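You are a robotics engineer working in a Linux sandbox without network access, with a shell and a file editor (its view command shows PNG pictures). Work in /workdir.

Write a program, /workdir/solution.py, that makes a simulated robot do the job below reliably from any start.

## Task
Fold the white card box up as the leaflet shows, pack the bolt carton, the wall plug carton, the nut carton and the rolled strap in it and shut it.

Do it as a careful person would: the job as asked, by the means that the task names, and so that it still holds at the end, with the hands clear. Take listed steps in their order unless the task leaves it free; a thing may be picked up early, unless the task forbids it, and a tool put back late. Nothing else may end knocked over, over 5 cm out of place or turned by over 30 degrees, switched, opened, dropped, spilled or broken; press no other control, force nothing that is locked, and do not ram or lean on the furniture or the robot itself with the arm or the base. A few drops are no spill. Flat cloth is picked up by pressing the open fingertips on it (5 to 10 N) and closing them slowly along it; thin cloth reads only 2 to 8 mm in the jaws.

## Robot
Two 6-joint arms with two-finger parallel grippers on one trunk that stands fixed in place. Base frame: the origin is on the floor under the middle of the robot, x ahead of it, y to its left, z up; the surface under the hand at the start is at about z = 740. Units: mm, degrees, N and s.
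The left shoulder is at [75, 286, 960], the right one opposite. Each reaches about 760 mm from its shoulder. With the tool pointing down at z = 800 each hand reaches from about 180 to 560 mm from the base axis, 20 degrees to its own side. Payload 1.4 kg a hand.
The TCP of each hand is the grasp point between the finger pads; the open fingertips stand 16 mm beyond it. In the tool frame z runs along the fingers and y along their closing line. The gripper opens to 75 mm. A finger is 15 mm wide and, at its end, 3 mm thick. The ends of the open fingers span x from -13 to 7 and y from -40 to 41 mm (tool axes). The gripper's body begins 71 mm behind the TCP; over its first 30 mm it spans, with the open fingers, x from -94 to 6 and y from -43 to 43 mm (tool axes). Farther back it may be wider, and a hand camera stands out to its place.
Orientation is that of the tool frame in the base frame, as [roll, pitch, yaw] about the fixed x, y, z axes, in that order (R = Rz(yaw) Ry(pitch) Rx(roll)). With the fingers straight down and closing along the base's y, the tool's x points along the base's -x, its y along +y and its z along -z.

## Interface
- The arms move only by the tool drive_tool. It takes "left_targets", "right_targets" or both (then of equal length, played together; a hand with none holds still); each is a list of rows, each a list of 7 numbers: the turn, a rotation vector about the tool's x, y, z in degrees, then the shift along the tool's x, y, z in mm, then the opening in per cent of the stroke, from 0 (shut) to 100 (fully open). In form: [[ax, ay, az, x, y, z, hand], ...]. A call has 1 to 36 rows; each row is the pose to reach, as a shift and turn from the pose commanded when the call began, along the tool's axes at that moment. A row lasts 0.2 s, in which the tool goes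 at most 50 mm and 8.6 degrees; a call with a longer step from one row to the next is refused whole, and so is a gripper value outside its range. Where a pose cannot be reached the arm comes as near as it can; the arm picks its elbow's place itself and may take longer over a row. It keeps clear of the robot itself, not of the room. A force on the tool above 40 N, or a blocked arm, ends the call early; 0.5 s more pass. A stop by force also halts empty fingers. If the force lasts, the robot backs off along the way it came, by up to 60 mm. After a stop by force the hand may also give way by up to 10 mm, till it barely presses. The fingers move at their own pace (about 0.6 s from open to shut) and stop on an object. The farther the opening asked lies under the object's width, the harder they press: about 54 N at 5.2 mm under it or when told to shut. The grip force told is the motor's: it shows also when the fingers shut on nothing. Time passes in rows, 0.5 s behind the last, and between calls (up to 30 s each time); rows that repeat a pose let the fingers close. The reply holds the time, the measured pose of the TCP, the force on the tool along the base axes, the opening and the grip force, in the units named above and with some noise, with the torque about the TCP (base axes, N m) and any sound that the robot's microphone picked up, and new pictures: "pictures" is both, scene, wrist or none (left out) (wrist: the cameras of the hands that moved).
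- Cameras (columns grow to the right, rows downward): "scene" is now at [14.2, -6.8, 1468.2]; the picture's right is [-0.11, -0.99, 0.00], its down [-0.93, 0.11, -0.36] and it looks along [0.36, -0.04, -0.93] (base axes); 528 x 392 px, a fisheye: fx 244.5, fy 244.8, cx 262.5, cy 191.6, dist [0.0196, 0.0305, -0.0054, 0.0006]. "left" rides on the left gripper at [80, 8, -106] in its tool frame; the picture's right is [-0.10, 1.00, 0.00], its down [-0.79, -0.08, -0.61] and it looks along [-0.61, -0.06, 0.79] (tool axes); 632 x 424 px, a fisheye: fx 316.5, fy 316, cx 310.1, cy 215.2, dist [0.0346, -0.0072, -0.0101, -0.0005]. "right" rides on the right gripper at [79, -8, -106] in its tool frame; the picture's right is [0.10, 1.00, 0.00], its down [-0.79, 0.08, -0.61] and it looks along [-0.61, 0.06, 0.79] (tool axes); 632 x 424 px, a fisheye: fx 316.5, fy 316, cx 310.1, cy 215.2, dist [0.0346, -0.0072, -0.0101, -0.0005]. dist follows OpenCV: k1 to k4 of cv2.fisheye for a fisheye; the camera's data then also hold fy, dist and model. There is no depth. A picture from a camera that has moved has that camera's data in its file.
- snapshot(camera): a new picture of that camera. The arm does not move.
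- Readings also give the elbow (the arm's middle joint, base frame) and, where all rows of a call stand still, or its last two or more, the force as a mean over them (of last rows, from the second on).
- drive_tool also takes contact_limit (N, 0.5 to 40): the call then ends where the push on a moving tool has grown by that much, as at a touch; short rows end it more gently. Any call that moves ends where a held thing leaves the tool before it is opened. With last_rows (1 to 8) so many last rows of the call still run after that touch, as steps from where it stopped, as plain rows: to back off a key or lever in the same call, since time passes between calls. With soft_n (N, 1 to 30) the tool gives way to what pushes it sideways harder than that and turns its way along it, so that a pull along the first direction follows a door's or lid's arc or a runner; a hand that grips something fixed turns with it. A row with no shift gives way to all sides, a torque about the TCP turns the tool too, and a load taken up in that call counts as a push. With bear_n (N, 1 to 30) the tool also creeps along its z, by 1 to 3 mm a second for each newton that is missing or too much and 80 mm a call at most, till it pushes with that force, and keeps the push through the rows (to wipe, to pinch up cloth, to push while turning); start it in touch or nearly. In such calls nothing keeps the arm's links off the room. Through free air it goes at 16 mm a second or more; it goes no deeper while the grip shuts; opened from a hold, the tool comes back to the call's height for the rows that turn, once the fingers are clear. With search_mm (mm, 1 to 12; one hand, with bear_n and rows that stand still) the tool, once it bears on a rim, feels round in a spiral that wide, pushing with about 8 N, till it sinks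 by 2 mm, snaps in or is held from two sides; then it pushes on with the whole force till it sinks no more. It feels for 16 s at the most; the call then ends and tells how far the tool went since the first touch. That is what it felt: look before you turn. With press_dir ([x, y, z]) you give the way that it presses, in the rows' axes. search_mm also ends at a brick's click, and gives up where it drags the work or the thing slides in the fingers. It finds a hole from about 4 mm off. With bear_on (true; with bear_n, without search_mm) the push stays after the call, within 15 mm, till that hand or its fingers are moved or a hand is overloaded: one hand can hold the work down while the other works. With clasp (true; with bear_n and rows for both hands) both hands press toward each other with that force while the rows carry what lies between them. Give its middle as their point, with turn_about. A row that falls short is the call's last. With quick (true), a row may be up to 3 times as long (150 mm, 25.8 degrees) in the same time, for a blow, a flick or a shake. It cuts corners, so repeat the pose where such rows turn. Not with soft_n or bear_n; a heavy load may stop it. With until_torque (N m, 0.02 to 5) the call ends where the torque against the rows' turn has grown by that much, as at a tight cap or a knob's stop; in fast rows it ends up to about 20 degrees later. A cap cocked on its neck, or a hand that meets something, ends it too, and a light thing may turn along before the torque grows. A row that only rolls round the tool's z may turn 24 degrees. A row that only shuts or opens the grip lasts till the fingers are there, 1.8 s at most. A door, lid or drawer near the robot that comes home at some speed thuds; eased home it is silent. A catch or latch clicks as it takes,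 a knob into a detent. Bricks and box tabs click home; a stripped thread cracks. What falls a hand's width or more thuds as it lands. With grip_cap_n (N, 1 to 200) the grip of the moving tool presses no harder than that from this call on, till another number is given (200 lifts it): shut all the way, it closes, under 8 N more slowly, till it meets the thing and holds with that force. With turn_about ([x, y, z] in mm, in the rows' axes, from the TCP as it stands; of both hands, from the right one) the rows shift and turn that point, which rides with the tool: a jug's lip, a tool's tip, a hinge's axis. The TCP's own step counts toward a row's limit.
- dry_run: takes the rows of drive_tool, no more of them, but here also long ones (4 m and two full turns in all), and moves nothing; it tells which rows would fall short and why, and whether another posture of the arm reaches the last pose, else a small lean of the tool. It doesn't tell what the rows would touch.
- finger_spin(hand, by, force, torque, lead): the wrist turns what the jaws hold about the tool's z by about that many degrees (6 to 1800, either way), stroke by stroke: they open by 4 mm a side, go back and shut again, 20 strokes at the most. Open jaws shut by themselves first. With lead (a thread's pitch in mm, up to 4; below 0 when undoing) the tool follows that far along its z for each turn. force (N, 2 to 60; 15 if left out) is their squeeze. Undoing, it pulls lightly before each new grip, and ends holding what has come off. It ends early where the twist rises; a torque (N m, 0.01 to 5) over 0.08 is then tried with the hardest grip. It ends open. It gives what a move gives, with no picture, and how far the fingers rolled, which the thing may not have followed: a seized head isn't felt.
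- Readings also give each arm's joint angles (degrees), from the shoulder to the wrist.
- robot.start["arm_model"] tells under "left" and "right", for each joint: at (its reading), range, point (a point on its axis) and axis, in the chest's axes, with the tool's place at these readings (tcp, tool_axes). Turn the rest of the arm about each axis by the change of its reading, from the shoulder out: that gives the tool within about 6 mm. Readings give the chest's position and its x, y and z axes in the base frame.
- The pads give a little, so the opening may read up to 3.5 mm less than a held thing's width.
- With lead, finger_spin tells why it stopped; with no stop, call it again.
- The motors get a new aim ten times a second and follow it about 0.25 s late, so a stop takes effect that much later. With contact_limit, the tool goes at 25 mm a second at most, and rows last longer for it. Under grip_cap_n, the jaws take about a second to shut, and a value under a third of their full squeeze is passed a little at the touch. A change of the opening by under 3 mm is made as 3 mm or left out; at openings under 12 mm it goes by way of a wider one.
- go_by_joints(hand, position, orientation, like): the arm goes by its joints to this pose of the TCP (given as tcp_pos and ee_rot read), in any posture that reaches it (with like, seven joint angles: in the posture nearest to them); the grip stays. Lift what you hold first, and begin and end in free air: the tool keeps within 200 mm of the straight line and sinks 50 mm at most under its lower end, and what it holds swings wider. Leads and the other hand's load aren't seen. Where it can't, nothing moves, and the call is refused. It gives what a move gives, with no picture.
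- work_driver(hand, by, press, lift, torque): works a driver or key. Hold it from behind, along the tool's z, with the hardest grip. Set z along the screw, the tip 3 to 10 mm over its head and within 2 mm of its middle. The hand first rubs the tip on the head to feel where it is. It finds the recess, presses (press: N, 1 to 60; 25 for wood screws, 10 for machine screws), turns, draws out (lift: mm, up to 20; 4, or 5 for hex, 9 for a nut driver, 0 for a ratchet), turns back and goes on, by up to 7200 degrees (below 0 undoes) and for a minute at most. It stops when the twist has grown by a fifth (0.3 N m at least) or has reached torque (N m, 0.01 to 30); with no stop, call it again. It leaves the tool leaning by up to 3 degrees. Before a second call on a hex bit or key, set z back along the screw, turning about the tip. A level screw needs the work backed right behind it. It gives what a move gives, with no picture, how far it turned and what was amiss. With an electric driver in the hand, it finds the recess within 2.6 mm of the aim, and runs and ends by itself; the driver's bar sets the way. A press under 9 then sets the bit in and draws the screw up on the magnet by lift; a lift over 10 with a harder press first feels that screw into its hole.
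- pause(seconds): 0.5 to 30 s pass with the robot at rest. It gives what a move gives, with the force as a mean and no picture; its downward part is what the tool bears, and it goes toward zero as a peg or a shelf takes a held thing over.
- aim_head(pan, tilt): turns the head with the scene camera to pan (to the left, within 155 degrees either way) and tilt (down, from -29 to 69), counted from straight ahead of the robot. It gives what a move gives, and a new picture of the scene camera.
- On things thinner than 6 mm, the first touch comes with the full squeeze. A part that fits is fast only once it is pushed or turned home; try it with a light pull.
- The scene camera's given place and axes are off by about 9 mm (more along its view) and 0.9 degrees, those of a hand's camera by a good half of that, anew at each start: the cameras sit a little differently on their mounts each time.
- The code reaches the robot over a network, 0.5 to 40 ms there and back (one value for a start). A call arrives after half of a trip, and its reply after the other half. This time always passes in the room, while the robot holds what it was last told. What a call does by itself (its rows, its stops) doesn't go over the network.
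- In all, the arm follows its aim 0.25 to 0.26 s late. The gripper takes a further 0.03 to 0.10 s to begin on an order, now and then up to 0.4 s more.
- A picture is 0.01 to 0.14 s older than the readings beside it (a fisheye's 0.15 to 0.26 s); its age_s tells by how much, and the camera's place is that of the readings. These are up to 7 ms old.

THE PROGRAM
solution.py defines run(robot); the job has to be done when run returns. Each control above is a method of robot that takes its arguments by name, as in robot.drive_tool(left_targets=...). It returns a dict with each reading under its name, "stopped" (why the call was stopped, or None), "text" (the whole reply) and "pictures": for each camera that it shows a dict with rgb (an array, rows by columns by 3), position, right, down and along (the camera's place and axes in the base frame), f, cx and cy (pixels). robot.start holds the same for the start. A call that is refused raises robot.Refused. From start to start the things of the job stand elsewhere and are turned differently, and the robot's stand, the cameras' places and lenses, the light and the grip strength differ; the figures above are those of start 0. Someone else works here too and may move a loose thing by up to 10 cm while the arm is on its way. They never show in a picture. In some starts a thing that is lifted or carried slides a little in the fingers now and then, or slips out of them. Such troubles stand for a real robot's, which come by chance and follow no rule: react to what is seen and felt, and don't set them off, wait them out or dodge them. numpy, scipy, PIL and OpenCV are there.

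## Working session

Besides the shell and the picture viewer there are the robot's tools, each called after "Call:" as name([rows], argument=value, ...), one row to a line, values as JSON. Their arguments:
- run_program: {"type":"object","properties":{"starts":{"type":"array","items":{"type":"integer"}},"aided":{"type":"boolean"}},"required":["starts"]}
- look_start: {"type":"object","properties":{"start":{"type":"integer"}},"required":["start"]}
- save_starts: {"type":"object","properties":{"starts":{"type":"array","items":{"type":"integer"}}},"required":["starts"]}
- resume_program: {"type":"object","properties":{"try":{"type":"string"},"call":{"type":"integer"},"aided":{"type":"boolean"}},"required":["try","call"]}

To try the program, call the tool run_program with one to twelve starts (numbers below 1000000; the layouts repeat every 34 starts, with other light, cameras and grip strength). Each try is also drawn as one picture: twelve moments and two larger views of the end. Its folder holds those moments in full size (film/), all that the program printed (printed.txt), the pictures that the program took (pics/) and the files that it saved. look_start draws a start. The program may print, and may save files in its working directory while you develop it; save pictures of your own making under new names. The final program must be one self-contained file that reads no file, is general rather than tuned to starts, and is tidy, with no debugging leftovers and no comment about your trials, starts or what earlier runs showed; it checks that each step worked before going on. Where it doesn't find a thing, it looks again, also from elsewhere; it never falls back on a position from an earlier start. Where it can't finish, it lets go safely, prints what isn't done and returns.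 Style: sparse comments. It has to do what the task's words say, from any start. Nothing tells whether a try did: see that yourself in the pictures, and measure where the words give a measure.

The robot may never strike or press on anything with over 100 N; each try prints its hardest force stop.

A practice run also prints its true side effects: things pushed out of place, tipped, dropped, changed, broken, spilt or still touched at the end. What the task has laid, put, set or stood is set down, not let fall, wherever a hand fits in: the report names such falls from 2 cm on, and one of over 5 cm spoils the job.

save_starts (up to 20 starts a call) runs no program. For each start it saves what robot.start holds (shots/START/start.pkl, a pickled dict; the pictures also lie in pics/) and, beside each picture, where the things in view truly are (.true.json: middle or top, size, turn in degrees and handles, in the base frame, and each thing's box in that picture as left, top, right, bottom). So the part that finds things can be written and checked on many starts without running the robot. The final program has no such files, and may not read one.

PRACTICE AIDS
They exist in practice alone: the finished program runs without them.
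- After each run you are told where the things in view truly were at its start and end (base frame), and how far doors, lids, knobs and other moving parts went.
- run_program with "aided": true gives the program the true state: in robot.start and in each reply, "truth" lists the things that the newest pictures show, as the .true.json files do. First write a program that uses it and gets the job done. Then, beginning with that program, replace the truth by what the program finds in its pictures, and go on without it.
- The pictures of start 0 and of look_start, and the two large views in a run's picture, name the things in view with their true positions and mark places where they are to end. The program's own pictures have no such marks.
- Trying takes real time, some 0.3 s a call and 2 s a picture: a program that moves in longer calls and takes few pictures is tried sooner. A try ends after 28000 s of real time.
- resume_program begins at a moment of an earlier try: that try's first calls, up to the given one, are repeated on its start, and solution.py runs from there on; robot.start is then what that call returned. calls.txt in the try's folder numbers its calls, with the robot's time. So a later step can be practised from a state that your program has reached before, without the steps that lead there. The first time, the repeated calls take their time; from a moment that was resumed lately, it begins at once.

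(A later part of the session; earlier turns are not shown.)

```bash
cd /workdir && sed -n 400,800p src/f_steps.py
```

```text
            take_wall(job, right, FRONT, 42)
        else:
            pin_floor()
            job.clicks = 0
            roll_front(job, right)
        if 7 < right.gap < 17:
            lock_tabs(job, left, right, attempt)

    def locked():
        job.belief['wall'] = 89
        if not left.busy:
            job.travel(left, job.at([20, 50, 110], aim(22, -90, 180)), 0)
        right.grip(30)
        right.lift(55)
        top, inner = ((87, 88), (92, 93)) if job.clicks else ((71, 73), (105, 107))
        standing = {'wall': (89, 89), 'top': top, 'inner': inner}
        sprung = {'wall': (10, 55), 'top': (49, 51), 'inner': (0, 60)}
        # A click is given up only after a second look from elsewhere.
        for p in ([-40, -130, 130], [-30, -180, 160])[:1 + bool(job.clicks)]:
            job.travel(right, job.at(p, aim(25, 70, 190)), 60)
            job.look('right', 'scene', stray=2, unknown=[standing, sprung], loose={'near side': 3, 'far side': 3})
            if job.angles['top'] + job.angles['inner'] > 160:
                return job.clicks > 0
        job.clicks = 0
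        return False
    drag_blank(job, 30)
    if job.angles['top'] <= 35:
        job.travel(right, job.at([-20, -200, 70], aim(16, 90, 180)), STROKE)
        job.insist('the front wall is not folded up', right, start, started, 8)
        job.clicks = 0
    if not job.clicks:
        job.insist("the inner wall's tabs have not clicked home", right, roll, locked, 5)
    for name, angle in (('wall', 89.5), ('top', 88), ('inner', 91.5)):
        job.belief.reset(name, angle, 0.2)
    job.park(right)


# Back wall and lid

def wall_grasp(u, lean):
    return place([u, -73.3, 27], aim(lean, 0, 180))


def take_wall(job, arm, u, lean):
    """Grips the front wall, to steer the box by it."""
    grasp = wall_grasp(u, lean)
    for _ in range(3):
        job.approach(arm, lambda: job.frame @ pose(48 * UP) @ grasp, 32, stray=2)
        arm.move(job.frame @ grasp, still=1, contact_limit=20)
        arm.grip(3)
        if 6 < arm.gap < 17:
            job.grasp = grasp
            return
        arm.grip(32)
        arm.lift(50)
    raise Failed('the front wall could not be gripped')


def steer(job, arm, x=None, y=None, yaw=None, tilt=0):
    """Slides the gripped box over the bench, or tips it forward."""
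    was = np.r_[job.belief['box'], job.belief['tilt']]
    goal = np.array([*(was[:3] if x is None else (x, y, yaw)), tilt])
    path = [pose([s[0], s[1], job.belief['bench']], rz(s[2])) @ turn(PIVOT, ACROSS, s[3]) @ job.grasp
            for s in np.linspace(was, goal, 6 if x is None else 14)]
    job.belief.reset('box', goal[:3], [3, 3, 1.5] if x is None else [6, 6, 3])
    job.belief.reset('tilt', tilt, 2 if tilt else 0.5)
    arm.move(path, force=-(1 if tilt else 2.5) * UP, still=2)


def let_go(job, arm):
    arm.grip(26)
    arm.lift(60)
    job.belief.reset('tilt', 0, 0.05)


def hand_over(job):
    """The left hand brings the box to where the right one can take it."""
    take_wall(job, job.left, 0, 0)
    steer(job, job.left, max(420, job.edge + 65), 190, 0)
    let_go(job, job.left)
    job.look('left', stray=3)
    job.travel(job.left, pose([330, 430, 900], aim(30, -40, 220)), 0)


def seize(job, u=-45, lean=36):
    """Sees to it that the right hand holds the box by its front wall."""
    if not job.right.busy:
        if ease(job.right, [pose(h * UP) @ job.frame @ wall_grasp(u, lean) for h in (48, 0)]) < 6:
            hand_over(job)
        take_wall(job, job.right, u, lean)


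def raise_back(job, arm, holder):
    """Tips the box so that the lid comes off the bench, reaches under it and sweeps it upright."""
    footing = job.belief.footing

    def at(back, lid):
        both = back + lid
        heading = np.interp(both, [40, 130], [-30, -88])
        R = footing[:3, :3] @ aim(np.interp(both, [40, 130], [56, 48]), heading, heading + 270)
        point = [np.interp(both, [60, 130], [-10, 15]), np.interp(both, [50, 70, 120], [292, 270, 220]), 0]
        return touching(unfold(footing, dict(back=back, lid=lid, flap=2)), 'flap' if both < 70 else 'lid', point, R)
    start = max(20, job.angles['back'] - 8)
    if job.angles['back'] < 28:
        steer(job, holder, tilt=20)
    job.travel(arm, pose(footing[:3, :3] @ [-15, 55, 0]) @ at(start, 6), 0)
    arm.move(at(start, 6), still=1)
    steer(job, holder)
    arm.move([at(angle, 8) for angle in np.linspace(start, 89, 12)], step=20, still=2)
    job.wait(4)
    arm.move([at(*angles) for angles in ((75, 6), (65, 4), (55, 2), (44, 0), (33, 0))], still=1)
    job.belief.reset('back', 40, 5)
    arm.move(pose(footing[:3, :3] @ [-10, 50, 0]) @ arm.goal, still=2)


def fold_back(job):
    left, right = job.arms
    hand_over(job)
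    seize(job, -55, 40)

    def check():
        job.look('scene', 'left', 'right', stray=3, unknown={'back': (0, 45)}, loose={'lid': 2, 'flap': 2})
        return job.angles['back'] > 33
    if job.angles['back'] <= 33:
        job.insist('the back wall is not folded up', left, lambda _: raise_back(job, left, right), check, 3)
    job.park(left)


def fold_wing(job, arm, s, wing, most=148):
    z = rz(-10 * s) @ -ALONG
    y = -s * unit(np.cross(z, ACROSS))
    grasp = place([s * 131, 232, CARD / 2], np.array([np.cross(y, z), y, z]).T)

    def at(angle, back=0):
        return unfold(job.frame, {**job.angles, wing: angle})[wing] @ grasp @ pose([0, 0, -back])
    job.approach(arm, lambda: at(job.angles[wing], 48), 60, loose={'back': 2, 'lid': 2, wing: 2})
    start = job.angles[wing]
    arm.move(at(start), still=1)
    arm.grip(0)
    arm.move([at(a) for a in np.linspace(start, most, 29)], still=2)
    job.wait(4)
    arm.move([at(a) for a in np.linspace(most, 88, 10)])
    arm.grip(30)
    arm.move([at(88, 55), at(88, 60) @ pose([0, -28 * s, 0])], still=2)


def fold_wings(job):
    left, right = job.arms
    seize(job, -55, 40)
    steer(job, right, 400, 215, 60)
    steer(job, right, tilt=20)
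    job.look('scene', 'right', loose={'back': 3, 'lid': 2})
    for s, wing in ((-1, 'near wing'), (1, 'far wing')):
        def check():
            job.look('left', 'scene', unknown={wing: (0, 90)}, loose={'back': 2, 'lid': 2, 'tilt': 1})
            return job.angles[wing] > 79
        if job.angles[wing] <= 79:
            job.insist(f'the {wing} is not folded in', left,
                       lambda attempt: fold_wing(job, left, s, wing, 148 + 3 * attempt), check)
    job.park(left)
    steer(job, right)


def bend_flap(job, arm):
    """Pinches the flap, and with it creases first the lid and then the flap itself."""
    z, names = rz(22) @ -ALONG, ('back', 'lid', 'flap')
    grasp = place([-10, 293, CARD / 2], np.array([np.cross(-UP, z), -UP, z]).T)

    def at(angles, back=0):
        return unfold(job.frame, dict(zip(names, angles)))['flap'] @ grasp @ pose([0, 0, -back])
    job.approach(arm, lambda: at([job.angles[n] for n in names], 42), 50, loose={'back': 2, 'lid': 2, 'flap': 2})
    now = [job.angles[n] for n in names]
    arm.move(at(now), still=1)
    arm.grip(0)
    for angles, seconds in (((32, 64, 10), 3), ((28, 24, 50), 0), ((25, 20, 105), 3), ((30, 26, 59), 0)):
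        arm.move([at(between_them) for between_them in np.linspace(now, angles, 16)], still=1)
        now = angles
        if seconds:
            job.wait(seconds)
    arm.grip(30)
    arm.move(at(now, 50), still=2)


def fold_flap(job):
    left, right = job.arms
    seize(job, -55, 40)
    steer(job, right, 425, 210, 28)
    job.look('scene', 'right', loose={'back': 3, 'lid': 2})

    def check():
        job.look('left', 'scene', unknown={'lid': (0, 28), 'flap': (0, 59)}, loose={'back': 6})
        return job.angles['flap'] > 45
    job.insist('the flap is not folded in', left, lambda _: bend_flap(job, left), check, 3)
    job.park(left)


# Packing

def search_item(job, name):
    """Looks for an item from the head, first with the arm where it is, then with the arm out of the way."""
    for reach in (160, 420):
        at = job.items.get(name, job.board)[:3, 3]
        if job.spot(name, job.view('scene'), at, reach):
            return
        job.park(job.right)
    for lean, heading in ((10, 20), (25, 45), (30, 0)):
        job.travel(job.right, place([350, -120, 930], aim(lean, heading, 180 + heading)), STROKE)
        if job.spot(name, job.view('right'), at, 300):
            return
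    raise Failed(f'the {name} is nowhere to be seen')


def jaws_for(name):
    return min(STROKE, ITEMS[name][1] + 34)


def rim_of(name):
    outline = ITEMS[name][0]
    return np.linspace(outline, np.roll(outline, 1, 0), 5).reshape(-1, 3)


def best_grasp(job, name, grasp):
    """The margin and the pose of the best way to take an item: easy, with room for the fingers, not far round,
    and not by the strap's buckle."""
    def margin(T):
        hand = hand_beads(T, jaws_for(name))
        room = min(block_gap(hand, job.item_blocks(name)), *card_gaps(hand, unfold(job.frame, job.angles)).values())
        return min(ease(job.right, [pose(70 * UP) @ T, T]), 2 + 5 * room)

    def merit(margin, T):
        return min(margin, 25) - apart(job.right.goal, T)[1] / 40 - 15 * (abs(T[:3, 1] @ job.buckle) > 0.7)
    angles = range(0, 360, 30 if name == 'rolled strap' else 180)
    poses = [job.items[name] @ pose(R=rz(angle)) @ grasp for angle in angles]
    return max(((margin(T), T) for T in poses), key=lambda option: merit(*option))


def hover(job, name, target, opening):
    """Brings the right hand over an item and makes sure of where that and its neighbours lie."""
    for _ in range(4):
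        T = target()
        job.travel(job.right, T, opening)
        view = job.view('right')
        if not job.spot(name, view, job.items[name][:3, 3], 130):
            search_item(job, name)
            continue
        for other in job.unpacked:
            if other != name:
                job.spot(other, view, job.items[name][:3, 3], 90)
        if max(apart(T, target())) < 15:
            return
    raise Failed(f'the {name} does not keep still')


def way_out(job, name):
    """The shift that takes an item to a place on the board that is within easy reach and clear of the others."""
    item, others = job.items[name], job.item_blocks(name)
    rim = apply(item, rim_of(name))

    def cost(way):
        gaps = [block_gap(np.c_[rim + t * way, np.zeros(len(rim))], others) for t in (0.25, 0.5, 0.75, 1)]
        far = np.linalg.norm((item[:3, 3] + way - job.right.chain.point[0])[:2])
        return max(far, 450) + 0.3 * np.linalg.norm(way) + 6 * max(0, 40 - gaps[-1]) + 50 * gaps.count(0)
    spots = apply(job.board, [(u, v, 0) for u in range(-45, 46, 15) for v in range(-100, 101, 10)])
    return min((spots - item[:3, 3]) * [1, 1, 0], key=cost)


def pull(job, name):
    """Slides an item that lies too far out, or hemmed in, by a fingertip near the far edge of its top."""
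    arm = job.right
    shoulder = arm.chain.point[0, :2]

    def on_top():
        item = job.items[name]
        heading = azimuth(item[:2, 3] - shoulder)
        line = item[:3, 3] + np.outer(np.arange(20), rz(heading) @ ACROSS)
        p = line[outline_distance(apply(item, ITEMS[name][0])[:, :2], line[:, :2]) < -3][-1]
        lean = np.interp(np.linalg.norm(p[:2] - shoulder), [520, 730], [15, 56])
        return place(p + ITEM_HEIGHT * UP, aim(lean, heading, heading + 90))
    hover(job, name, lambda: pose(40 * UP) @ on_top(), 0)
    way, T = way_out(job, name), on_top()
    arm.move([T] * 3, force=np.outer([0.1, 0.5, 1], -8 * UP), step=8)
    job.items[name] = pose(way) @ job.items[name]
    arm.move([T, pose(way) @ T], force=4 * unit(way + 1e-6) - 8 * UP, step=14, still=1)
    arm.move(arm.goal, force=-6 * UP)
    arm.lift(60)
    arm.grip(STROKE)
    if not job.spot(name, job.view('right'), job.items[name][:3, 3], 130):
        search_item(job, name)


def ferry(job, name, grasp, T):
    """Carries the held item to above a pose, low over the bench and just high enough over the box's walls."""
    arm, rim = job.right, rim_of(name)
    path = [arm.goal] + [arm.chain.fk(q)[0] for q in between(arm.aimed, arm.reach(pose(70 * UP) @ T), 2)]
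    for G in path:
        clear = outline_distance(PANELS['floor'][3], apply(inv(job.frame) @ G @ inv(grasp), rim)[:, :2]).min()
        G[2, 3] = job.belief['bench'] + grasp[2, 3] + np.interp(clear, [35, 70], [76, 49])
    arm.move(path[0], step=15)
    job.items[name] = path[len(path) // 2] @ inv(grasp)
    arm.move(path, still=2)
    job.items[name] = arm.goal @ inv(grasp)


def lower(arm, T, aside=0):
    """Lowers the held item until it rests on something; the last of the way it comes in from aside."""
    height = arm.goal[2, 3] - T[2, 3]
    for shifts in ([aside + (height - 8) * UP, aside + 6 * UP], [5 * UP, 0 * UP]):
        with contextlib.suppress(Stopped):
            arm.move([pose(shift) @ T for shift in shifts], step=15, still=2, force=[0 * UP, -UP], contact_limit=12)
        if not arm.busy or arm.tool[2, 3] > T[2, 3] + 12:
            return


def pick_up(job, name, grasp):
    """Grips an item and gives the pose in which it did, or None."""
    arm, width = job.right, ITEMS[name][1]
    hover(job, name, lambda: pose(55 * UP) @ best_grasp(job, name, grasp)[1], jaws_for(name))
    margin, source = best_grasp(job, name, grasp)
    if margin < 3:
        return None
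    arm.move([pose(30 * UP) @ source, source], step=15, still=2, contact_limit=15)
    arm.grip(ITEM_HEIGHT - 7, 4)
    if name == 'rolled strap' and arm.gap > width - 1.6 and not job.buckle.any():
        job.buckle = source[:3, 1]
    elif min(abs(arm.gap - width), abs(arm.gap - ITEM_HEIGHT - 1)) < 5:
        return source
    arm.grip(STROKE)
    arm.lift(70)


def carry(job, name):
    arm = job.right

    def in_box(grasp):
        return job.frame @ pose([*ITEMS[name][2], CARD]) @ grasp
    grasp = max((place([3, 0, 8], aim(lean, 0, 180)) for lean in range(8, 46, 4)),
                key=lambda grasp: min(ease(arm, [pose(80 * UP) @ in_box(grasp), in_box(grasp)]), 10))
    if ease(arm, [pose(75 * UP) @ in_box(grasp), in_box(grasp)]) < 1:
        raise Failed('the box is out of reach')
    if best_grasp(job, name, grasp)[0] < 6:
        return pull(job, name)
    source = pick_up(job, name, grasp)
    if source is None:
        return
    job.carried = name
    try:
        ferry(job, name, grasp, in_box(grasp))
        job.look('right', stray=2)
        # Sliding in from the side wall leaves room there for the lid's wing.
        lower(arm, in_box(grasp), job.along(9 * np.sign(ITEMS[name][2][0]) * ACROSS))
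    finally:
        if arm.busy and arm.tool[2, 3] > max(in_box(grasp)[2, 3] + 12, source[2, 3] + 6):
            ferry(job, name, grasp, source)
            lower(arm, source)
        job.items[name], job.carried = arm.tool @ inv(grasp), None
        arm.grip(max(arm.gap, ITEM_HEIGHT) + 11)
        arm.lift(85 + min(0, in_box(grasp)[2, 3] - arm.goal[2, 3]))


def is_packed(job, name):
    """Whether the item lies on the box's floor, by what was last seen of it."""
    p = np.abs(apply(inv(job.frame) @ job.items[name], ITEMS[name][0])).max(0)
    return p[0] < 102 and p[1] < 76


def pack(job):
    arm = job.right
    seize(job)
    steer(job, arm, *clear_of_board(job, [PANELS['floor'][3]], max(360, job.edge + 80), 90, 37))
    let_go(job, arm)
    job.look('right', 'scene', stray=3, loose={'back': 2, 'lid': 2})
    for name in job.unpacked:
        search_item(job, name)
    for name in sorted(job.unpacked, key=lambda n: np.linalg.norm(job.items[n][:2, 3] - arm.chain.point[0, :2])):
        def check():
            if not job.spot(name, job.view('right'), job.items[name][:3, 3], 130):
                search_item(job, name)
            return is_packed(job, name)
        if not is_packed(job, name):
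            job.insist(f'the {name} is not in the box', arm, lambda _: carry(job, name), check, 8)
        job.unpacked.remove(name)
        del job.items[name]


# Shutting

def on_lid(job, back, lid, r):
    """Pose, opening and force with which one finger bears on the lid while the other backs the wall."""
    poses, R = unfold(job.frame, dict(back=back, lid=lid)), job.frame[:3, :3] @ aim(52, -90, 180)
    r = min(r, 36.5 / np.sin(np.radians(max(lid, 1))))
    push = 110 / (r + 50 * (back < 88)) * (poses['lid'][:3, 2] - 0.4 * poses['lid'][:3, 1])
    return touching(poses, 'lid', [0, 129.9 + r, 0], R, 62, [0, -31, 16]), 62, push


def lower_lid(job, arm, backer):
    """Brings the lid most of the way down, while the other hand keeps the box from sliding."""
    v, tip = job.along(ALONG), np.array([0, -31, 16])
    stop = job.at([0, -79, 36], aim(56, 60, 150))
    job.travel(backer, pose(-20 * v) @ stop, 0)
    backer.move(stop, force=1.5 * v, step=10, still=1)
    back, lid = job.angles['back'], job.angles['lid']
```

```bash
cd /workdir && cat src/?_*.py > solution.py && python3 -c "import solution" && (python3 -m pyflakes solution.py 2>&1 | head) ; awk 'length>120' solution.py | wc -l; grep -nE "open\(|pickle|truth|savefig|imwrite|\.save\(|TODO|debug|print\(" solution.py; md5sum solution.py; cp solution.py dev/cand_118.py
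```

```text
python3.13: No module named pyflakes
0
2055:            print(f'The {arm.h} arm stays where it is: {trouble}.')
2070:                print(f'Stopped: {trouble}. Not done: ' + ', '.join(what for _, what in steps) + '.')
719ad2bd7416ee2f30b6efd6ace03169  solution.py
```

Call:
run_program(starts=[2003,2110,2217,2324,2431,2538,2645,2752,2859,2966,3073,3180], aided=false)

```text
start 2003: the program ran to its end; ended at 878 s after 407 calls; force stops 0; side effects: none; picture: runs/118_start2003/film.png
truly, at the start (base frame, mm): white card box middle [496.0, 131.0, 741.0], turned -3.0 degrees; bolt carton middle [371.0, -146.0, 763.0], turned 76.0 degrees; white card box inside top [496.0, 133.0, 743.0], turned -3.0 degrees; wall plug carton middle [447.0, -144.0, 763.0], turned 76.0 degrees; nut carton middle [505.0, -210.0, 763.0], turned 76.0 degrees; rolled strap middle [582.0, -152.0, 763.0], turned 76.0 degrees; white card box left side middle [368.0, 138.0, 741.0], turned to 0.0 degrees (shut 90.0, open 0.0); white card box left front ear middle [362.0, 36.0, 741.0], turned to -0.0 degrees (shut 90.0, open 0.0); white card box left back ear middle [374.0, 241.0, 741.0], turned to 0.0 degrees (shut 90.0, open 0.0); white card box front wall middle [490.0, 28.0, 741.0], turned to -0.0 degrees (shut 90.0, open 0.0); white card box wall top middle [488.0, -2.0, 741.0], turned to -0.0 degrees (shut 90.0, open 0.0); white card box back wall middle [502.0, 234.0, 741.0], turned to -0.0 degrees (shut 90.0, open 0.0); white card box left lid wing middle [391.0, 342.0, 741.0], turned to 0.0 degrees (shut 90.0, open 0.0); white card box inner wall middle [487.0, -31.0, 741.0], turned to -0.0 degrees (shut 90.0, open 0.0); fittings board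 middle [473.0, -172.0, 746.0], turned 76.0 degrees; wax tin middle [420.0, -365.0, 761.0], turned -90.0 degrees
truly, at the end (base frame, mm): wax pad middle [380.0, -438.0, 750.0], turned -90.0 degrees; wax tin lid middle [420.0, -510.0, 746.0], turned -90.0 degrees; wax tin middle [420.0, -365.0, 761.0], turned -90.0 degrees; white card box back wall middle [415.0, 239.0, 768.0], turned to 88.0 degrees (shut 90.0, open 0.0); white card box left lid wing middle [323.0, 158.0, 773.0], turned to 88.0 degrees (shut 90.0, open 0.0); duster middle [620.0, -446.0, 762.0], its own corners [[696.0, -524.0, 741.0], [727.0, -412.0, 743.0], [573.0, -388.0, 741.0], [548.0, -579.0, 741.0]], 28% lying open; white card box lid middle [420.0, 168.0, 794.0], turned to 92.6 degrees (shut 90.0, open 0.0); white card box left side middle [319.0, 154.0, 768.0], turned to 89.4 degrees (shut 90.0, open 0.0); fittings board middle [473.0, -172.0, 746.0], turned 76.0 degrees; white card box right side middle [522.0, 169.0, 768.0], turned to 89.4 degrees (shut 90.0, open 0.0)
truly, parts that move: white card box left side turns from 90 (shut) to 0 (open) degrees: 0 at the start, -1.4 to 139.5 on the way, 89.4 at the end; white card box left front ear turns from 90 (shut) to 0 (open) degrees: -0 at the start, -10 to 151.5 on the way, 89.6 at the end; white card box left back ear turns from 90 (shut) to 0 (open) degrees: 0 at the start, -9.9 to 152.5 on the way, 90.1 at the end; white card box front wall turns from 90 (shut) to 0 (open) degrees: -0 at the start, -8.3 to 90.5 on the way, 89.5 at the end; white card box wall top turns from 90 (shut) to 0 (open) degrees: -0 at the start, -0.2 to 97.1 on the way, 84.7 at the end; white card box back wall turns from 90 (shut) to 0 (open) degrees: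 -0 at the start, -1.3 to 90.5 on the way, 88 at the end; white card box left lid wing turns from 90 (shut) to 0 (open) degrees: 0 at the start, 0 to 145.3 on the way, 88 at the end; white card box inner wall turns from 90 (shut) to 0 (open) degrees: -0 at the start, -1.6 to 109.3 on the way, 94.5 at the end

start 2110: the program ran to its end; ended at 856 s after 397 calls; force stops 0; side effects: none; picture: runs/118_start2110/film.png
truly, at the start (base frame, mm): white card box middle [378.0, 232.0, 741.0], turned 1.0 degrees; bolt carton middle [556.0, -107.0, 763.0], turned -96.0 degrees; white card box inside top [378.0, 233.0, 743.0], turned 1.0 degrees; wall plug carton middle [481.0, -119.0, 763.0], turned -96.0 degrees; nut carton middle [415.0, -61.0, 763.0], turned -96.0 degrees; rolled strap middle [346.0, -128.0, 763.0], turned -96.0 degrees; white card box front wall middle [379.0, 128.0, 741.0], turned to -0.0 degrees (shut 90.0, open 0.0); white card box wall top middle [380.0, 99.0, 741.0], turned to -0.0 degrees (shut 90.0, open 0.0); white card box left front ear middle [251.0, 127.0, 741.0], turned to -0.0 degrees (shut 90.0, open 0.0); white card box inner wall middle [380.0, 69.0, 741.0], turned to -0.0 degrees (shut 90.0, open 0.0); wax tin middle [370.0, -265.0, 761.0], turned -90.0 degrees; fittings board middle [451.0, -95.0, 746.0], turned -96.0 degrees; white card box left side middle [250.0, 230.0, 741.0], turned to -0.0 degrees (shut 90.0, open 0.0); wax pad middle [330.0, -338.0, 750.0], turned -90.0 degrees; white card box right front ear middle [507.0, 131.0, 741.0], turned to -0.0 degrees (shut 90.0, open 0.0); white card box right side middle [506.0, 234.0, 741.0], turned to 0.0 degrees (shut 90.0, open 0.0)
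truly, at the end (base frame, mm): wax tin lid middle [370.0, -410.0, 746.0], turned -90.0 degrees; wax pad middle [330.0, -338.0, 750.0], turned -90.0 degrees; wax tin middle [370.0, -265.0, 761.0], turned -90.0 degrees; white card box back wall middle [417.0, 235.0, 768.0], turned to 88.5 degrees (shut 90.0, open 0.0); white card box left lid wing middle [323.0, 156.0, 772.0], turned to 88.0 degrees (shut 90.0, open 0.0); white card box lid middle [421.0, 164.0, 792.0], turned to 93.3 degrees (shut 90.0, open 0.0); white card box left side middle [320.0, 152.0, 768.0], turned to 89.5 degrees (shut 90.0, open 0.0); duster middle [570.0, -346.0, 762.0], its own corners [[646.0, -424.0, 741.0], [677.0, -312.0, 743.0], [523.0, -288.0, 741.0], [498.0, -479.0, 741.0]], 28% lying open; fittings box leaflet middle [681.0, 295.0, 883.0], turned -89.0 degrees; white card box right side middle [523.0, 164.0, 768.0], turned to 89.5 degrees (shut 90.0, open 0.0)
truly, parts that move: white card box front wall turns from 90 (shut) to 0 (open) degrees: -0 at the start, -3.7 to 90.5 on the way, 89.5 at the end; white card box wall top turns from 90 (shut) to 0 (open) degrees: -0 at the start, -0.2 to 97 on the way, 86.6 at the end; white card box left front ear turns from 90 (shut) to 0 (open) degrees: -0 at the start, -4.3 to 151.4 on the way, 89.6 at the end; white card box inner wall turns from 90 (shut) to 0 (open) degrees: -0 at the start, -0 to 110.1 on the way, 92.7 at the end; white card box left side turns from 90 (shut) to 0 (open) degrees: -0 at the start, -0 to 136.7 on the way, 89.5 at the end; white card box right front ear turns from 90 (shut) to 0 (open) degrees: -0 at the start, -15.9 to 151.9 on the way, 89.6 at the end; white card box right side turns from 90 (shut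) to 0 (open) degrees: 0 at the start, 0 to 142 on the way, 89.5 at the end; white card box left lid wing turns from 90 (shut) to 0 (open) degrees: 0 at the start, 0 to 144.5 on the way, 88 at the end

start 2217: the program ran to its end; ended at 843 s after 395 calls; force stops 0; side effects: none; picture: runs/118_start2217/film.png
truly, at the start (base frame, mm): white card box middle [401.0, 170.0, 741.0], turned -14.0 degrees; bolt carton middle [536.0, -152.0, 763.0], turned -93.0 degrees; white card box inside top [402.0, 171.0, 743.0], turned -14.0 degrees; wall plug carton middle [462.0, -168.0, 763.0], turned -93.0 degrees; nut carton middle [393.0, -114.0, 763.0], turned -93.0 degrees; rolled strap middle [328.0, -185.0, 763.0], turned -93.0 degrees; white card box left front ear middle [252.0, 102.0, 741.0], turned to -0.0 degrees (shut 90.0, open 0.0); white card box left side middle [277.0, 202.0, 741.0], turned to -0.0 degrees (shut 90.0, open 0.0); white card box front wall middle [376.0, 70.0, 741.0], turned to -0.0 degrees (shut 90.0, open 0.0); white card box wall top middle [368.0, 41.0, 741.0], turned to -0.0 degrees (shut 90.0, open 0.0); white card box inner wall middle [361.0, 12.0, 741.0], turned to -0.0 degrees (shut 90.0, open 0.0); white card box left back ear middle [303.0, 301.0, 741.0], turned to 0.0 degrees (shut 90.0, open 0.0); wax pad middle [330.0, -438.0, 750.0], turned -90.0 degrees; white card box back wall middle [427.0, 270.0, 741.0], turned to -0.0 degrees (shut 90.0, open 0.0); wax tin lid middle [370.0, -510.0, 746.0], turned -90.0 degrees; wax tin middle [370.0, -365.0, 761.0], turned -90.0 degrees
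truly, at the end (base frame, mm): wax tin lid middle [370.0, -510.0, 746.0], turned -90.0 degrees; wax pad middle [330.0, -438.0, 750.0], turned -90.0 degrees; wax tin middle [370.0, -365.0, 761.0], turned -90.0 degrees; duster middle [570.0, -446.0, 762.0], its own corners [[646.0, -524.0, 741.0], [677.0, -411.0, 743.0], [523.0, -388.0, 741.0], [499.0, -578.0, 741.0]], 28% lying open; white card box back wall middle [397.0, 251.0, 768.0], turned to 88.4 degrees (shut 90.0, open 0.0); white card box left lid wing middle [308.0, 167.0, 773.0], turned to 88.0 degrees (shut 90.0, open 0.0); white card box lid middle [405.0, 181.0, 793.0], turned to 92.6 degrees (shut 90.0, open 0.0); white card box left side middle [304.0, 164.0, 768.0], turned to 89.4 degrees (shut 90.0, open 0.0); white card box right side middle [506.0, 185.0, 768.0], turned to 89.4 degrees (shut 90.0, open 0.0); fittings board middle [431.0, -146.0, 746.0], turned -93.0 degrees
truly, parts that move: white card box left front ear turns from 90 (shut) to 0 (open) degrees: -0 at the start, -10 to 151.4 on the way, 89.6 at the end; white card box left side turns from 90 (shut) to 0 (open) degrees: -0 at the start, -0 to 139.5 on the way, 89.4 at the end; white card box front wall turns from 90 (shut) to 0 (open) degrees: -0 at the start, -3.1 to 90.5 on the way, 89.5 at the end; white card box wall top turns from 90 (shut) to 0 (open) degrees: -0 at the start, -0.3 to 97 on the way, 85.2 at the end; white card box inner wall turns from 90 (shut) to 0 (open) degrees: -0 at the start, -0 to 109.3 on the way, 94 at the end; white card box left back ear turns from 90 (shut) to 0 (open) degrees: 0 at the start, -10 to 152.3 on the way, 90.3 at the end; white card box back wall turns from 90 (shut) to 0 (open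) degrees: -0 at the start, -1.4 to 90.5 on the way, 88.4 at the end; white card box left lid wing turns from 90 (shut) to 0 (open) degrees: 0 at the start, -3 to 144.1 on the way, 88 at the end

start 2324: the program ran to its end; ended at 875 s after 403 calls; force stops 0; side effects: none; picture: runs/118_start2324/film.png
truly, at the start (base frame, mm): white card box middle [428.0, 228.0, 741.0], turned 10.0 degrees; bolt carton middle [678.0, -83.0, 763.0], turned -80.0 degrees; white card box inside top [428.0, 229.0, 743.0], turned 10.0 degrees; wall plug carton middle [609.0, -115.0, 763.0], turned -80.0 degrees; nut carton middle [530.0, -79.0, 763.0], turned -80.0 degrees; rolled strap middle [483.0, -163.0, 763.0], turned -80.0 degrees; wax tin middle [370.0, -265.0, 761.0], turned -90.0 degrees; white card box left front ear middle [320.0, 104.0, 741.0], turned to -0.0 degrees (shut 90.0, open 0.0); wax pad middle [330.0, -338.0, 750.0], turned -90.0 degrees; white card box left side middle [302.0, 205.0, 741.0], turned to 0.0 degrees (shut 90.0, open 0.0); white card box front wall middle [446.0, 126.0, 741.0], turned to -0.0 degrees (shut 90.0, open 0.0); fittings board middle [574.0, -101.0, 746.0], turned -80.0 degrees; white card box wall top middle [451.0, 97.0, 741.0], turned to -0.0 degrees (shut 90.0, open 0.0); white card box left back ear middle [284.0, 306.0, 741.0], turned to 0.0 degrees (shut 90.0, open 0.0); white card box inner wall middle [456.0, 68.0, 741.0], turned to -0.0 degrees (shut 90.0, open 0.0); wax tin lid middle [370.0, -410.0, 746.0], turned -90.0 degrees
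truly, at the end (base frame, mm): wax tin lid middle [370.0, -410.0, 746.0], turned -90.0 degrees; wax pad middle [330.0, -338.0, 750.0], turned -90.0 degrees; wax tin middle [370.0, -265.0, 761.0], turned -90.0 degrees; white card box back wall middle [405.0, 252.0, 768.0], turned to 89.5 degrees (shut 90.0, open 0.0); duster middle [570.0, -346.0, 762.0], its own corners [[646.0, -424.0, 741.0], [677.0, -312.0, 743.0], [523.0, -288.0, 741.0], [498.0, -479.0, 741.0]], 28% lying open; white card box left lid wing middle [315.0, 168.0, 772.0], turned to 88.0 degrees (shut 90.0, open 0.0); white card box lid middle [412.0, 181.0, 792.0], turned to 92.4 degrees (shut 90.0, open 0.0); white card box left side middle [312.0, 165.0, 768.0], turned to 89.5 degrees (shut 90.0, open 0.0); white card box right side middle [514.0, 186.0, 768.0], turned to 89.5 degrees (shut 90.0, open 0.0)
truly, parts that move: white card box left front ear turns from 90 (shut) to 0 (open) degrees: -0 at the start, -4.3 to 151.7 on the way, 89.6 at the end; white card box left side turns from 90 (shut) to 0 (open) degrees: 0 at the start, 0 to 136.7 on the way, 89.5 at the end; white card box front wall turns from 90 (shut) to 0 (open) degrees: -0 at the start, -5.7 to 90.5 on the way, 89.5 at the end; white card box wall top turns from 90 (shut) to 0 (open) degrees: -0 at the start, -0.2 to 96.9 on the way, 85.9 at the end; white card box left back ear turns from 90 (shut) to 0 (open) degrees: 0 at the start, -4.3 to 151.9 on the way, 91.2 at the end; white card box inner wall turns from 90 (shut) to 0 (open) degrees: -0 at the start, -0 to 110 on the way, 93.3 at the end; white card box lid flap turns from 90 (shut) to 0 (open) degrees: 0 at the start, -10.8 to 104.7 on the way, 87.7 at the end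; white card box left lid wing turns from 90 (shut) to 0 (open) degrees: 0 at the start, -2.5 to 145.2 on the way, 88 at the end

start 2431: the program ran to its end; ended at 845 s after 388 calls; force stops 0; side effects: none; picture: runs/118_start2431/film.png
truly, at the start (base frame, mm): white card box middle [378.0, 173.0, 741.0], turned 0.0 degrees; bolt carton middle [559.0, -213.0, 763.0], turned -97.0 degrees; white card box inside top [378.0, 175.0, 743.0], turned 0.0 degrees; wall plug carton middle [484.0, -224.0, 763.0], turned -97.0 degrees; nut carton middle [418.0, -166.0, 763.0], turned -97.0 degrees; rolled strap middle [349.0, -234.0, 763.0], turned -97.0 degrees; wax pad middle [330.0, -438.0, 750.0], turned -90.0 degrees; wax tin lid middle [370.0, -510.0, 746.0], turned -90.0 degrees; white card box left front ear middle [251.0, 69.0, 741.0], turned to -0.0 degrees (shut 90.0, open 0.0); white card box left side middle [250.0, 172.0, 741.0], turned to -0.0 degrees (shut 90.0, open 0.0); wax tin middle [370.0, -365.0, 761.0], turned -90.0 degrees; white card box front wall middle [379.0, 70.0, 741.0], turned to -0.0 degrees (shut 90.0, open 0.0); white card box wall top middle [379.0, 40.0, 741.0], turned to -0.0 degrees (shut 90.0, open 0.0); white card box inner wall middle [379.0, 11.0, 741.0], turned to -0.0 degrees (shut 90.0, open 0.0); white card box left back ear middle [249.0, 275.0, 741.0], turned to 0.0 degrees (shut 90.0, open 0.0); white card box back wall middle [377.0, 276.0, 741.0], turned to -0.0 degrees (shut 90.0, open 0.0)
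truly, at the end (base frame, mm): wax tin lid middle [370.0, -510.0, 746.0], turned -90.0 degrees; wax pad middle [330.0, -438.0, 750.0], turned -90.0 degrees; wax tin middle [370.0, -365.0, 761.0], turned -90.0 degrees; duster middle [570.0, -446.0, 762.0], its own corners [[646.0, -524.0, 741.0], [677.0, -412.0, 743.0], [523.0, -388.0, 741.0], [498.0, -579.0, 741.0]], 28% lying open; white card box back wall middle [409.0, 254.0, 768.0], turned to 88.9 degrees (shut 90.0, open 0.0); white card box left lid wing middle [319.0, 170.0, 772.0], turned to 88.0 degrees (shut 90.0, open 0.0); white card box lid middle [416.0, 183.0, 792.0], turned to 93.1 degrees (shut 90.0, open 0.0); fittings board middle [454.0, -201.0, 746.0], turned -97.0 degrees; white card box left side middle [316.0, 167.0, 768.0], turned to 89.6 degrees (shut 90.0, open 0.0); white card box right side middle [518.0, 188.0, 768.0], turned to 89.6 degrees (shut 90.0, open 0.0)
truly, parts that move: white card box left front ear turns from 90 (shut) to 0 (open) degrees: -0 at the start, -10.3 to 151.7 on the way, 89.6 at the end; white card box left side turns from 90 (shut) to 0 (open) degrees: -0 at the start, -0 to 139.6 on the way, 89.6 at the end; white card box front wall turns from 90 (shut) to 0 (open) degrees: -0 at the start, -3.7 to 90.5 on the way, 89.5 at the end; white card box wall top turns from 90 (shut) to 0 (open) degrees: -0 at the start, -0.3 to 97.1 on the way, 85.6 at the end; white card box inner wall turns from 90 (shut) to 0 (open) degrees: -0 at the start, -1.2 to 109.6 on the way, 93.6 at the end; white card box left back ear turns from 90 (shut) to 0 (open) degrees: 0 at the start, -10.3 to 151.7 on the way, 90.8 at the end; white card box back wall turns from 90 (shut)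 to 0 (open) degrees: -0 at the start, -1.3 to 90.5 on the way, 88.9 at the end; white card box lid flap turns from 90 (shut) to 0 (open) degrees: 0 at the start, -11.5 to 109.2 on the way, 86.9 at the end

start 2538: the program ran to its end; ended at 985 s after 462 calls; force stops 0; side effects: none; picture: runs/118_start2538/film.png
truly, at the start (base frame, mm): white card box middle [442.0, 207.0, 741.0], turned -7.0 degrees; bolt carton middle [435.0, -95.0, 763.0], turned 71.0 degrees; white card box inside top [442.0, 209.0, 743.0], turned -7.0 degrees; wall plug carton middle [511.0, -100.0, 763.0], turned 71.0 degrees; nut carton middle [562.0, -171.0, 763.0], turned 71.0 degrees; rolled strap middle [644.0, -121.0, 763.0], turned 71.0 degrees; white card box left side middle [315.0, 223.0, 741.0], turned to 0.0 degrees (shut 90.0, open 0.0); white card box left front ear middle [302.0, 121.0, 741.0], turned to -0.0 degrees (shut 90.0, open 0.0); white card box front wall middle [429.0, 105.0, 741.0], turned to -0.0 degrees (shut 90.0, open 0.0); white card box left back ear middle [327.0, 325.0, 741.0], turned to 0.0 degrees (shut 90.0, open 0.0); white card box wall top middle [426.0, 75.0, 741.0], turned to -0.0 degrees (shut 90.0, open 0.0); white card box back wall middle [454.0, 310.0, 741.0], turned to -0.0 degrees (shut 90.0, open 0.0); white card box inner wall middle [422.0, 46.0, 741.0], turned to -0.0 degrees (shut 90.0, open 0.0); wax tin middle [370.0, -315.0, 761.0], turned -90.0 degrees; white card box right side middle [569.0, 192.0, 741.0], turned to 0.0 degrees (shut 90.0, open 0.0); white card box left lid wing middle [350.0, 425.0, 741.0], turned to 0.0 degrees (shut 90.0, open 0.0)
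truly, at the end (base frame, mm): wax tin lid middle [370.0, -460.0, 746.0], turned -90.0 degrees; wax pad middle [330.0, -388.0, 750.0], turned -90.0 degrees; wax tin middle [370.0, -315.0, 761.0], turned -90.0 degrees; white card box back wall middle [401.0, 241.0, 768.0], turned to 89.1 degrees (shut 90.0, open 0.0); duster middle [570.0, -396.0, 762.0], its own corners [[646.0, -474.0, 741.0], [677.0, -361.0, 743.0], [523.0, -338.0, 741.0], [499.0, -528.0, 741.0]], 28% lying open; white card box lid middle [408.0, 170.0, 793.0], turned to 92.0 degrees (shut 90.0, open 0.0); white card box left lid wing middle [311.0, 158.0, 773.0], turned to 88.0 degrees (shut 90.0, open 0.0); white card box left side middle [307.0, 154.0, 768.0], turned to 89.4 degrees (shut 90.0, open 0.0); white card box right side middle [510.0, 175.0, 768.0], turned to 89.4 degrees (shut 90.0, open 0.0)
truly, parts that move: white card box left side turns from 90 (shut) to 0 (open) degrees: 0 at the start, 0 to 137.6 on the way, 89.4 at the end; white card box left front ear turns from 90 (shut) to 0 (open) degrees: -0 at the start, -6.1 to 151.6 on the way, 89.6 at the end; white card box front wall turns from 90 (shut) to 0 (open) degrees: -0 at the start, -4 to 90.5 on the way, 89.5 at the end; white card box left back ear turns from 90 (shut) to 0 (open) degrees: 0 at the start, -6.1 to 152.4 on the way, 90.1 at the end; white card box wall top turns from 90 (shut) to 0 (open) degrees: -0 at the start, -0.2 to 96.6 on the way, 84.5 at the end; white card box back wall turns from 90 (shut) to 0 (open) degrees: -0 at the start, -1.3 to 90.5 on the way, 89.1 at the end; white card box inner wall turns from 90 (shut) to 0 (open) degrees: -0 at the start, -1.6 to 110 on the way, 94.7 at the end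; white card box right side turns from 90 (shut) to 0 (open) degrees: 0 at the start, 0 to 145.4 on the way, 89.4 at the end

start 2645: the program ran to its end; ended at 905 s after 412 calls; force stops 0; side effects: none; picture: runs/118_start2645/film.png
truly, at the start (base frame, mm): white card box middle [509.0, 89.0, 741.0], turned 15.0 degrees; bolt carton middle [707.0, -224.0, 763.0], turned -81.0 degrees; white card box inside top [509.0, 90.0, 743.0], turned 15.0 degrees; wall plug carton middle [638.0, -255.0, 763.0], turned -81.0 degrees; nut carton middle [559.0, -216.0, 763.0], turned -81.0 degrees; rolled strap middle [510.0, -300.0, 763.0], turned -81.0 degrees; white card box left side middle [386.0, 55.0, 741.0], turned to 0.0 degrees (shut 90.0, open 0.0); white card box left back ear middle [359.0, 154.0, 741.0], turned to 0.0 degrees (shut 90.0, open 0.0); wax pad middle [430.0, -488.0, 750.0], turned -90.0 degrees; white card box left front ear middle [413.0, -44.0, 741.0], turned to -0.0 degrees (shut 90.0, open 0.0); wax tin lid middle [470.0, -560.0, 746.0], turned -90.0 degrees; white card box left lid wing middle [343.0, 255.0, 741.0], turned to 0.0 degrees (shut 90.0, open 0.0); wax tin middle [470.0, -415.0, 761.0], turned -90.0 degrees; white card box back wall middle [482.0, 188.0, 741.0], turned to -0.0 degrees (shut 90.0, open 0.0); white card box front wall middle [537.0, -11.0, 741.0], turned to -0.0 degrees (shut 90.0, open 0.0); white card box wall top middle [544.0, -40.0, 741.0], turned to -0.0 degrees (shut 90.0, open 0.0)
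truly, at the end (base frame, mm): white card box middle [466.0, 174.0, 741.0], turned 4.0 degrees; wax pad middle [430.0, -488.0, 750.0], turned -90.0 degrees; wax tin lid middle [470.0, -560.0, 746.0], turned -90.0 degrees; wax tin middle [470.0, -415.0, 761.0], turned -90.0 degrees; white card box left back ear middle [389.0, 242.0, 768.0], turned to 89.9 degrees (shut 90.0, open 0.0); white card box back wall middle [461.0, 251.0, 768.0], turned to 87.9 degrees (shut 90.0, open 0.0); white card box left lid wing middle [369.0, 171.0, 773.0], turned to 88.0 degrees (shut 90.0, open 0.0); white card box left side middle [365.0, 167.0, 768.0], turned to 89.4 degrees (shut 90.0, open 0.0); white card box lid middle [466.0, 181.0, 794.0], turned to 92.7 degrees (shut 90.0, open 0.0); duster middle [670.0, -496.0, 762.0], its own corners [[746.0, -574.0, 741.0], [777.0, -462.0, 743.0], [623.0, -438.0, 741.0], [598.0, -629.0, 741.0]], 28% lying open
truly, parts that move: white card box left side turns from 90 (shut) to 0 (open) degrees: 0 at the start, 0 to 137.8 on the way, 89.4 at the end; white card box left back ear turns from 90 (shut) to 0 (open) degrees: 0 at the start, -6.6 to 151.7 on the way, 89.9 at the end; white card box left front ear turns from 90 (shut) to 0 (open) degrees: -0 at the start, -6.6 to 151.4 on the way, 89.6 at the end; white card box left lid wing turns from 90 (shut) to 0 (open) degrees: 0 at the start, 0 to 145.6 on the way, 88 at the end; white card box back wall turns from 90 (shut) to 0 (open) degrees: -0 at the start, -1.3 to 90.5 on the way, 87.9 at the end; white card box front wall turns from 90 (shut) to 0 (open) degrees: -0 at the start, -3.1 to 90.5 on the way, 89.5 at the end; white card box wall top turns from 90 (shut) to 0 (open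) degrees: -0 at the start, -0 to 97.9 on the way, 85.5 at the end; white card box lid flap turns from 90 (shut) to 0 (open) degrees: 0 at the start, -16 to 104.5 on the way, 87.1 at the end

start 2752: the program ran to its end; ended at 955 s after 443 calls; force stops 0; side effects: none; picture: runs/118_start2752/film.png
truly, at the start (base frame, mm): white card box middle [397.0, 108.0, 741.0], turned 3.0 degrees; bolt carton middle [400.0, -248.0, 763.0], turned 90.0 degrees; white card box inside top [397.0, 110.0, 743.0], turned 3.0 degrees; wall plug carton middle [473.0, -228.0, 763.0], turned 90.0 degrees; nut carton middle [545.0, -278.0, 763.0], turned 90.0 degrees; rolled strap middle [606.0, -203.0, 763.0], turned 90.0 degrees; white card box left side middle [269.0, 102.0, 741.0], turned to 0.0 degrees (shut 90.0, open 0.0); white card box left front ear middle [274.0, -1.0, 741.0], turned to -0.0 degrees (shut 90.0, open 0.0); white card box front wall middle [402.0, 5.0, 741.0], turned to -0.0 degrees (shut 90.0, open 0.0); white card box left back ear middle [264.0, 204.0, 741.0], turned to 0.0 degrees (shut 90.0, open 0.0); white card box back wall middle [392.0, 211.0, 741.0], turned to -0.0 degrees (shut 90.0, open 0.0); white card box wall top middle [403.0, -25.0, 741.0], turned to -0.0 degrees (shut 90.0, open 0.0); white card box inner wall middle [405.0, -54.0, 741.0], turned to -0.0 degrees (shut 90.0, open 0.0); white card box right side middle [525.0, 114.0, 741.0], turned to 0.0 degrees (shut 90.0, open 0.0); white card box left lid wing middle [270.0, 307.0, 741.0], turned to 0.0 degrees (shut 90.0, open 0.0); wax tin middle [320.0, -415.0, 761.0], turned -90.0 degrees
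truly, at the end (base frame, mm): wax pad middle [280.0, -488.0, 750.0], turned -90.0 degrees; wax tin lid middle [320.0, -560.0, 746.0], turned -90.0 degrees; wax tin middle [320.0, -415.0, 761.0], turned -90.0 degrees; duster middle [520.0, -496.0, 762.0], its own corners [[596.0, -574.0, 741.0], [627.0, -462.0, 743.0], [473.0, -438.0, 741.0], [448.0, -629.0, 741.0]], 28% lying open; white card box back wall middle [404.0, 242.0, 768.0], turned to 88.5 degrees (shut 90.0, open 0.0); white card box left lid wing middle [312.0, 161.0, 772.0], turned to 88.0 degrees (shut 90.0, open 0.0); white card box lid middle [409.0, 171.0, 793.0], turned to 92.9 degrees (shut 90.0, open 0.0); white card box left side middle [308.0, 157.0, 768.0], turned to 89.5 degrees (shut 90.0, open 0.0); fittings board middle [505.0, -248.0, 746.0], turned 90.0 degrees; white card box right side middle [511.0, 173.0, 768.0], turned to 89.5 degrees (shut 90.0, open 0.0)
truly, parts that move: white card box left side turns from 90 (shut) to 0 (open) degrees: 0 at the start, 0 to 136.8 on the way, 89.5 at the end; white card box left front ear turns from 90 (shut) to 0 (open) degrees: -0 at the start, -4.5 to 151.9 on the way, 89.6 at the end; white card box front wall turns from 90 (shut) to 0 (open) degrees: -0 at the start, -4.8 to 90.5 on the way, 89.5 at the end; white card box left back ear turns from 90 (shut) to 0 (open) degrees: 0 at the start, -4.5 to 152.5 on the way, 90.2 at the end; white card box back wall turns from 90 (shut) to 0 (open) degrees: -0 at the start, -1.4 to 90.5 on the way, 88.5 at the end; white card box wall top turns from 90 (shut) to 0 (open) degrees: -0 at the start, -0.1 to 97.2 on the way, 86.3 at the end; white card box inner wall turns from 90 (shut) to 0 (open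) degrees: -0 at the start, -1.6 to 110 on the way, 92.9 at the end; white card box right side turns from 90 (shut) to 0 (open) degrees: 0 at the start, 0 to 141.3 on the way, 89.5 at the end

start 2859: the program ran to its end; ended at 868 s after 412 calls; force stops 0; side effects: none; picture: runs/118_start2859/film.png
truly, at the start (base frame, mm): white card box middle [450.0, 240.0, 741.0], turned 4.0 degrees; bolt carton middle [452.0, -116.0, 763.0], turned 107.0 degrees; white card box inside top [450.0, 242.0, 743.0], turned 4.0 degrees; wall plug carton middle [516.0, -76.0, 763.0], turned 107.0 degrees; nut carton middle [599.0, -103.0, 763.0], turned 107.0 degrees; rolled strap middle [636.0, -13.0, 763.0], turned 107.0 degrees; white card box left front ear middle [329.0, 130.0, 741.0], turned to -0.0 degrees (shut 90.0, open 0.0); white card box left side middle [322.0, 232.0, 741.0], turned to 0.0 degrees (shut 90.0, open 0.0); wax tin lid middle [370.0, -410.0, 746.0], turned -90.0 degrees; wax pad middle [330.0, -338.0, 750.0], turned -90.0 degrees; white card box front wall middle [457.0, 137.0, 741.0], turned to -0.0 degrees (shut 90.0, open 0.0); white card box wall top middle [459.0, 107.0, 741.0], turned to -0.0 degrees (shut 90.0, open 0.0); white card box inner wall middle [460.0, 78.0, 741.0], turned to -0.0 degrees (shut 90.0, open 0.0); white card box left back ear middle [316.0, 334.0, 741.0], turned to 0.0 degrees (shut 90.0, open 0.0); wax tin middle [370.0, -265.0, 761.0], turned -90.0 degrees; white card box back wall middle [444.0, 343.0, 741.0], turned to -0.0 degrees (shut 90.0, open 0.0)
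truly, at the end (base frame, mm): wax tin lid middle [370.0, -410.0, 746.0], turned -90.0 degrees; wax pad middle [330.0, -338.0, 750.0], turned -90.0 degrees; wax tin middle [370.0, -265.0, 761.0], turned -90.0 degrees; white card box back wall middle [404.0, 245.0, 768.0], turned to 88.3 degrees (shut 90.0, open 0.0); duster middle [570.0, -346.0, 762.0], its own corners [[646.0, -424.0, 741.0], [677.0, -311.0, 743.0], [523.0, -288.0, 741.0], [499.0, -478.0, 741.0]], 28% lying open; white card box left lid wing middle [313.0, 163.0, 773.0], turned to 88.0 degrees (shut 90.0, open 0.0); white card box lid middle [410.0, 174.0, 793.0], turned to 92.6 degrees (shut 90.0, open 0.0); white card box left side middle [310.0, 159.0, 768.0], turned to 89.4 degrees (shut 90.0, open 0.0); white card box right side middle [512.0, 177.0, 768.0], turned to 89.4 degrees (shut 90.0, open 0.0)
truly, parts that move: white card box left front ear turns from 90 (shut) to 0 (open) degrees: -0 at the start, -12.6 to 151.6 on the way, 89.6 at the end; white card box left side turns from 90 (shut) to 0 (open) degrees: 0 at the start, 0 to 140.7 on the way, 89.4 at the end; white card box front wall turns from 90 (shut) to 0 (open) degrees: -0 at the start, -3.4 to 90.5 on the way, 89.5 at the end; white card box wall top turns from 90 (shut) to 0 (open) degrees: -0 at the start, -0.1 to 95.8 on the way, 85 at the end; white card box inner wall turns from 90 (shut) to 0 (open) degrees: -0 at the start, -1.6 to 109.6 on the way, 94.2 at the end; white card box left back ear turns from 90 (shut) to 0 (open) degrees: 0 at the start, -12.6 to 151.9 on the way, 90.3 at the end; white card box back wall turns from 90 (shut) to 0 (open) degrees: -0 at the start, -1.4 to 90.5 on the way, 88.3 at the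 end; white card box left lid wing turns from 90 (shut) to 0 (open) degrees: 0 at the start, 0 to 145.4 on the way, 88 at the end

start 2966: the program ran to its end; ended at 908 s after 428 calls; force stops 0; side effects: none; picture: runs/118_start2966/film.png
truly, at the start (base frame, mm): white card box middle [430.0, 139.0, 741.0], turned 2.0 degrees; bolt carton middle [522.0, -155.0, 763.0], turned 106.0 degrees; white card box inside top [430.0, 141.0, 743.0], turned 2.0 degrees; wall plug carton middle [586.0, -115.0, 763.0], turned 106.0 degrees; nut carton middle [669.0, -143.0, 763.0], turned 106.0 degrees; rolled strap middle [707.0, -54.0, 763.0], turned 106.0 degrees; white card box left side middle [302.0, 134.0, 741.0], turned to -0.0 degrees (shut 90.0, open 0.0); white card box left back ear middle [298.0, 236.0, 741.0], turned to 0.0 degrees (shut 90.0, open 0.0); white card box left front ear middle [306.0, 31.0, 741.0], turned to -0.0 degrees (shut 90.0, open 0.0); white card box back wall middle [426.0, 242.0, 741.0], turned to -0.0 degrees (shut 90.0, open 0.0); white card box inner wall middle [437.0, -23.0, 741.0], turned to -0.0 degrees (shut 90.0, open 0.0); wax tin middle [420.0, -315.0, 761.0], turned -90.0 degrees; white card box left lid wing middle [305.0, 339.0, 741.0], turned to 0.0 degrees (shut 90.0, open 0.0); white card box front wall middle [434.0, 36.0, 741.0], turned to -0.0 degrees (shut 90.0, open 0.0); white card box wall top middle [436.0, 6.0, 741.0], turned to -0.0 degrees (shut 90.0, open 0.0); white card box lid middle [422.0, 340.0, 741.0], turned to 0.0 degrees (shut 90.0, open 0.0)
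truly, at the end (base frame, mm): wax tin lid middle [420.0, -460.0, 746.0], turned -90.0 degrees; wax pad middle [380.0, -388.0, 750.0], turned -90.0 degrees; wax tin middle [420.0, -315.0, 761.0], turned -90.0 degrees; white card box back wall middle [397.0, 260.0, 768.0], turned to 87.7 degrees (shut 90.0, open 0.0); duster middle [620.0, -396.0, 762.0], its own corners [[696.0, -474.0, 741.0], [727.0, -362.0, 743.0], [573.0, -338.0, 741.0], [548.0, -529.0, 741.0]], 28% lying open; white card box left lid wing middle [311.0, 174.0, 773.0], turned to 88.0 degrees (shut 90.0, open 0.0); white card box lid middle [407.0, 190.0, 793.0], turned to 93.6 degrees (shut 90.0, open 0.0); white card box left side middle [307.0, 169.0, 768.0], turned to 89.5 degrees (shut 90.0, open 0.0); white card box right side middle [509.0, 197.0, 768.0], turned to 89.5 degrees (shut 90.0, open 0.0)
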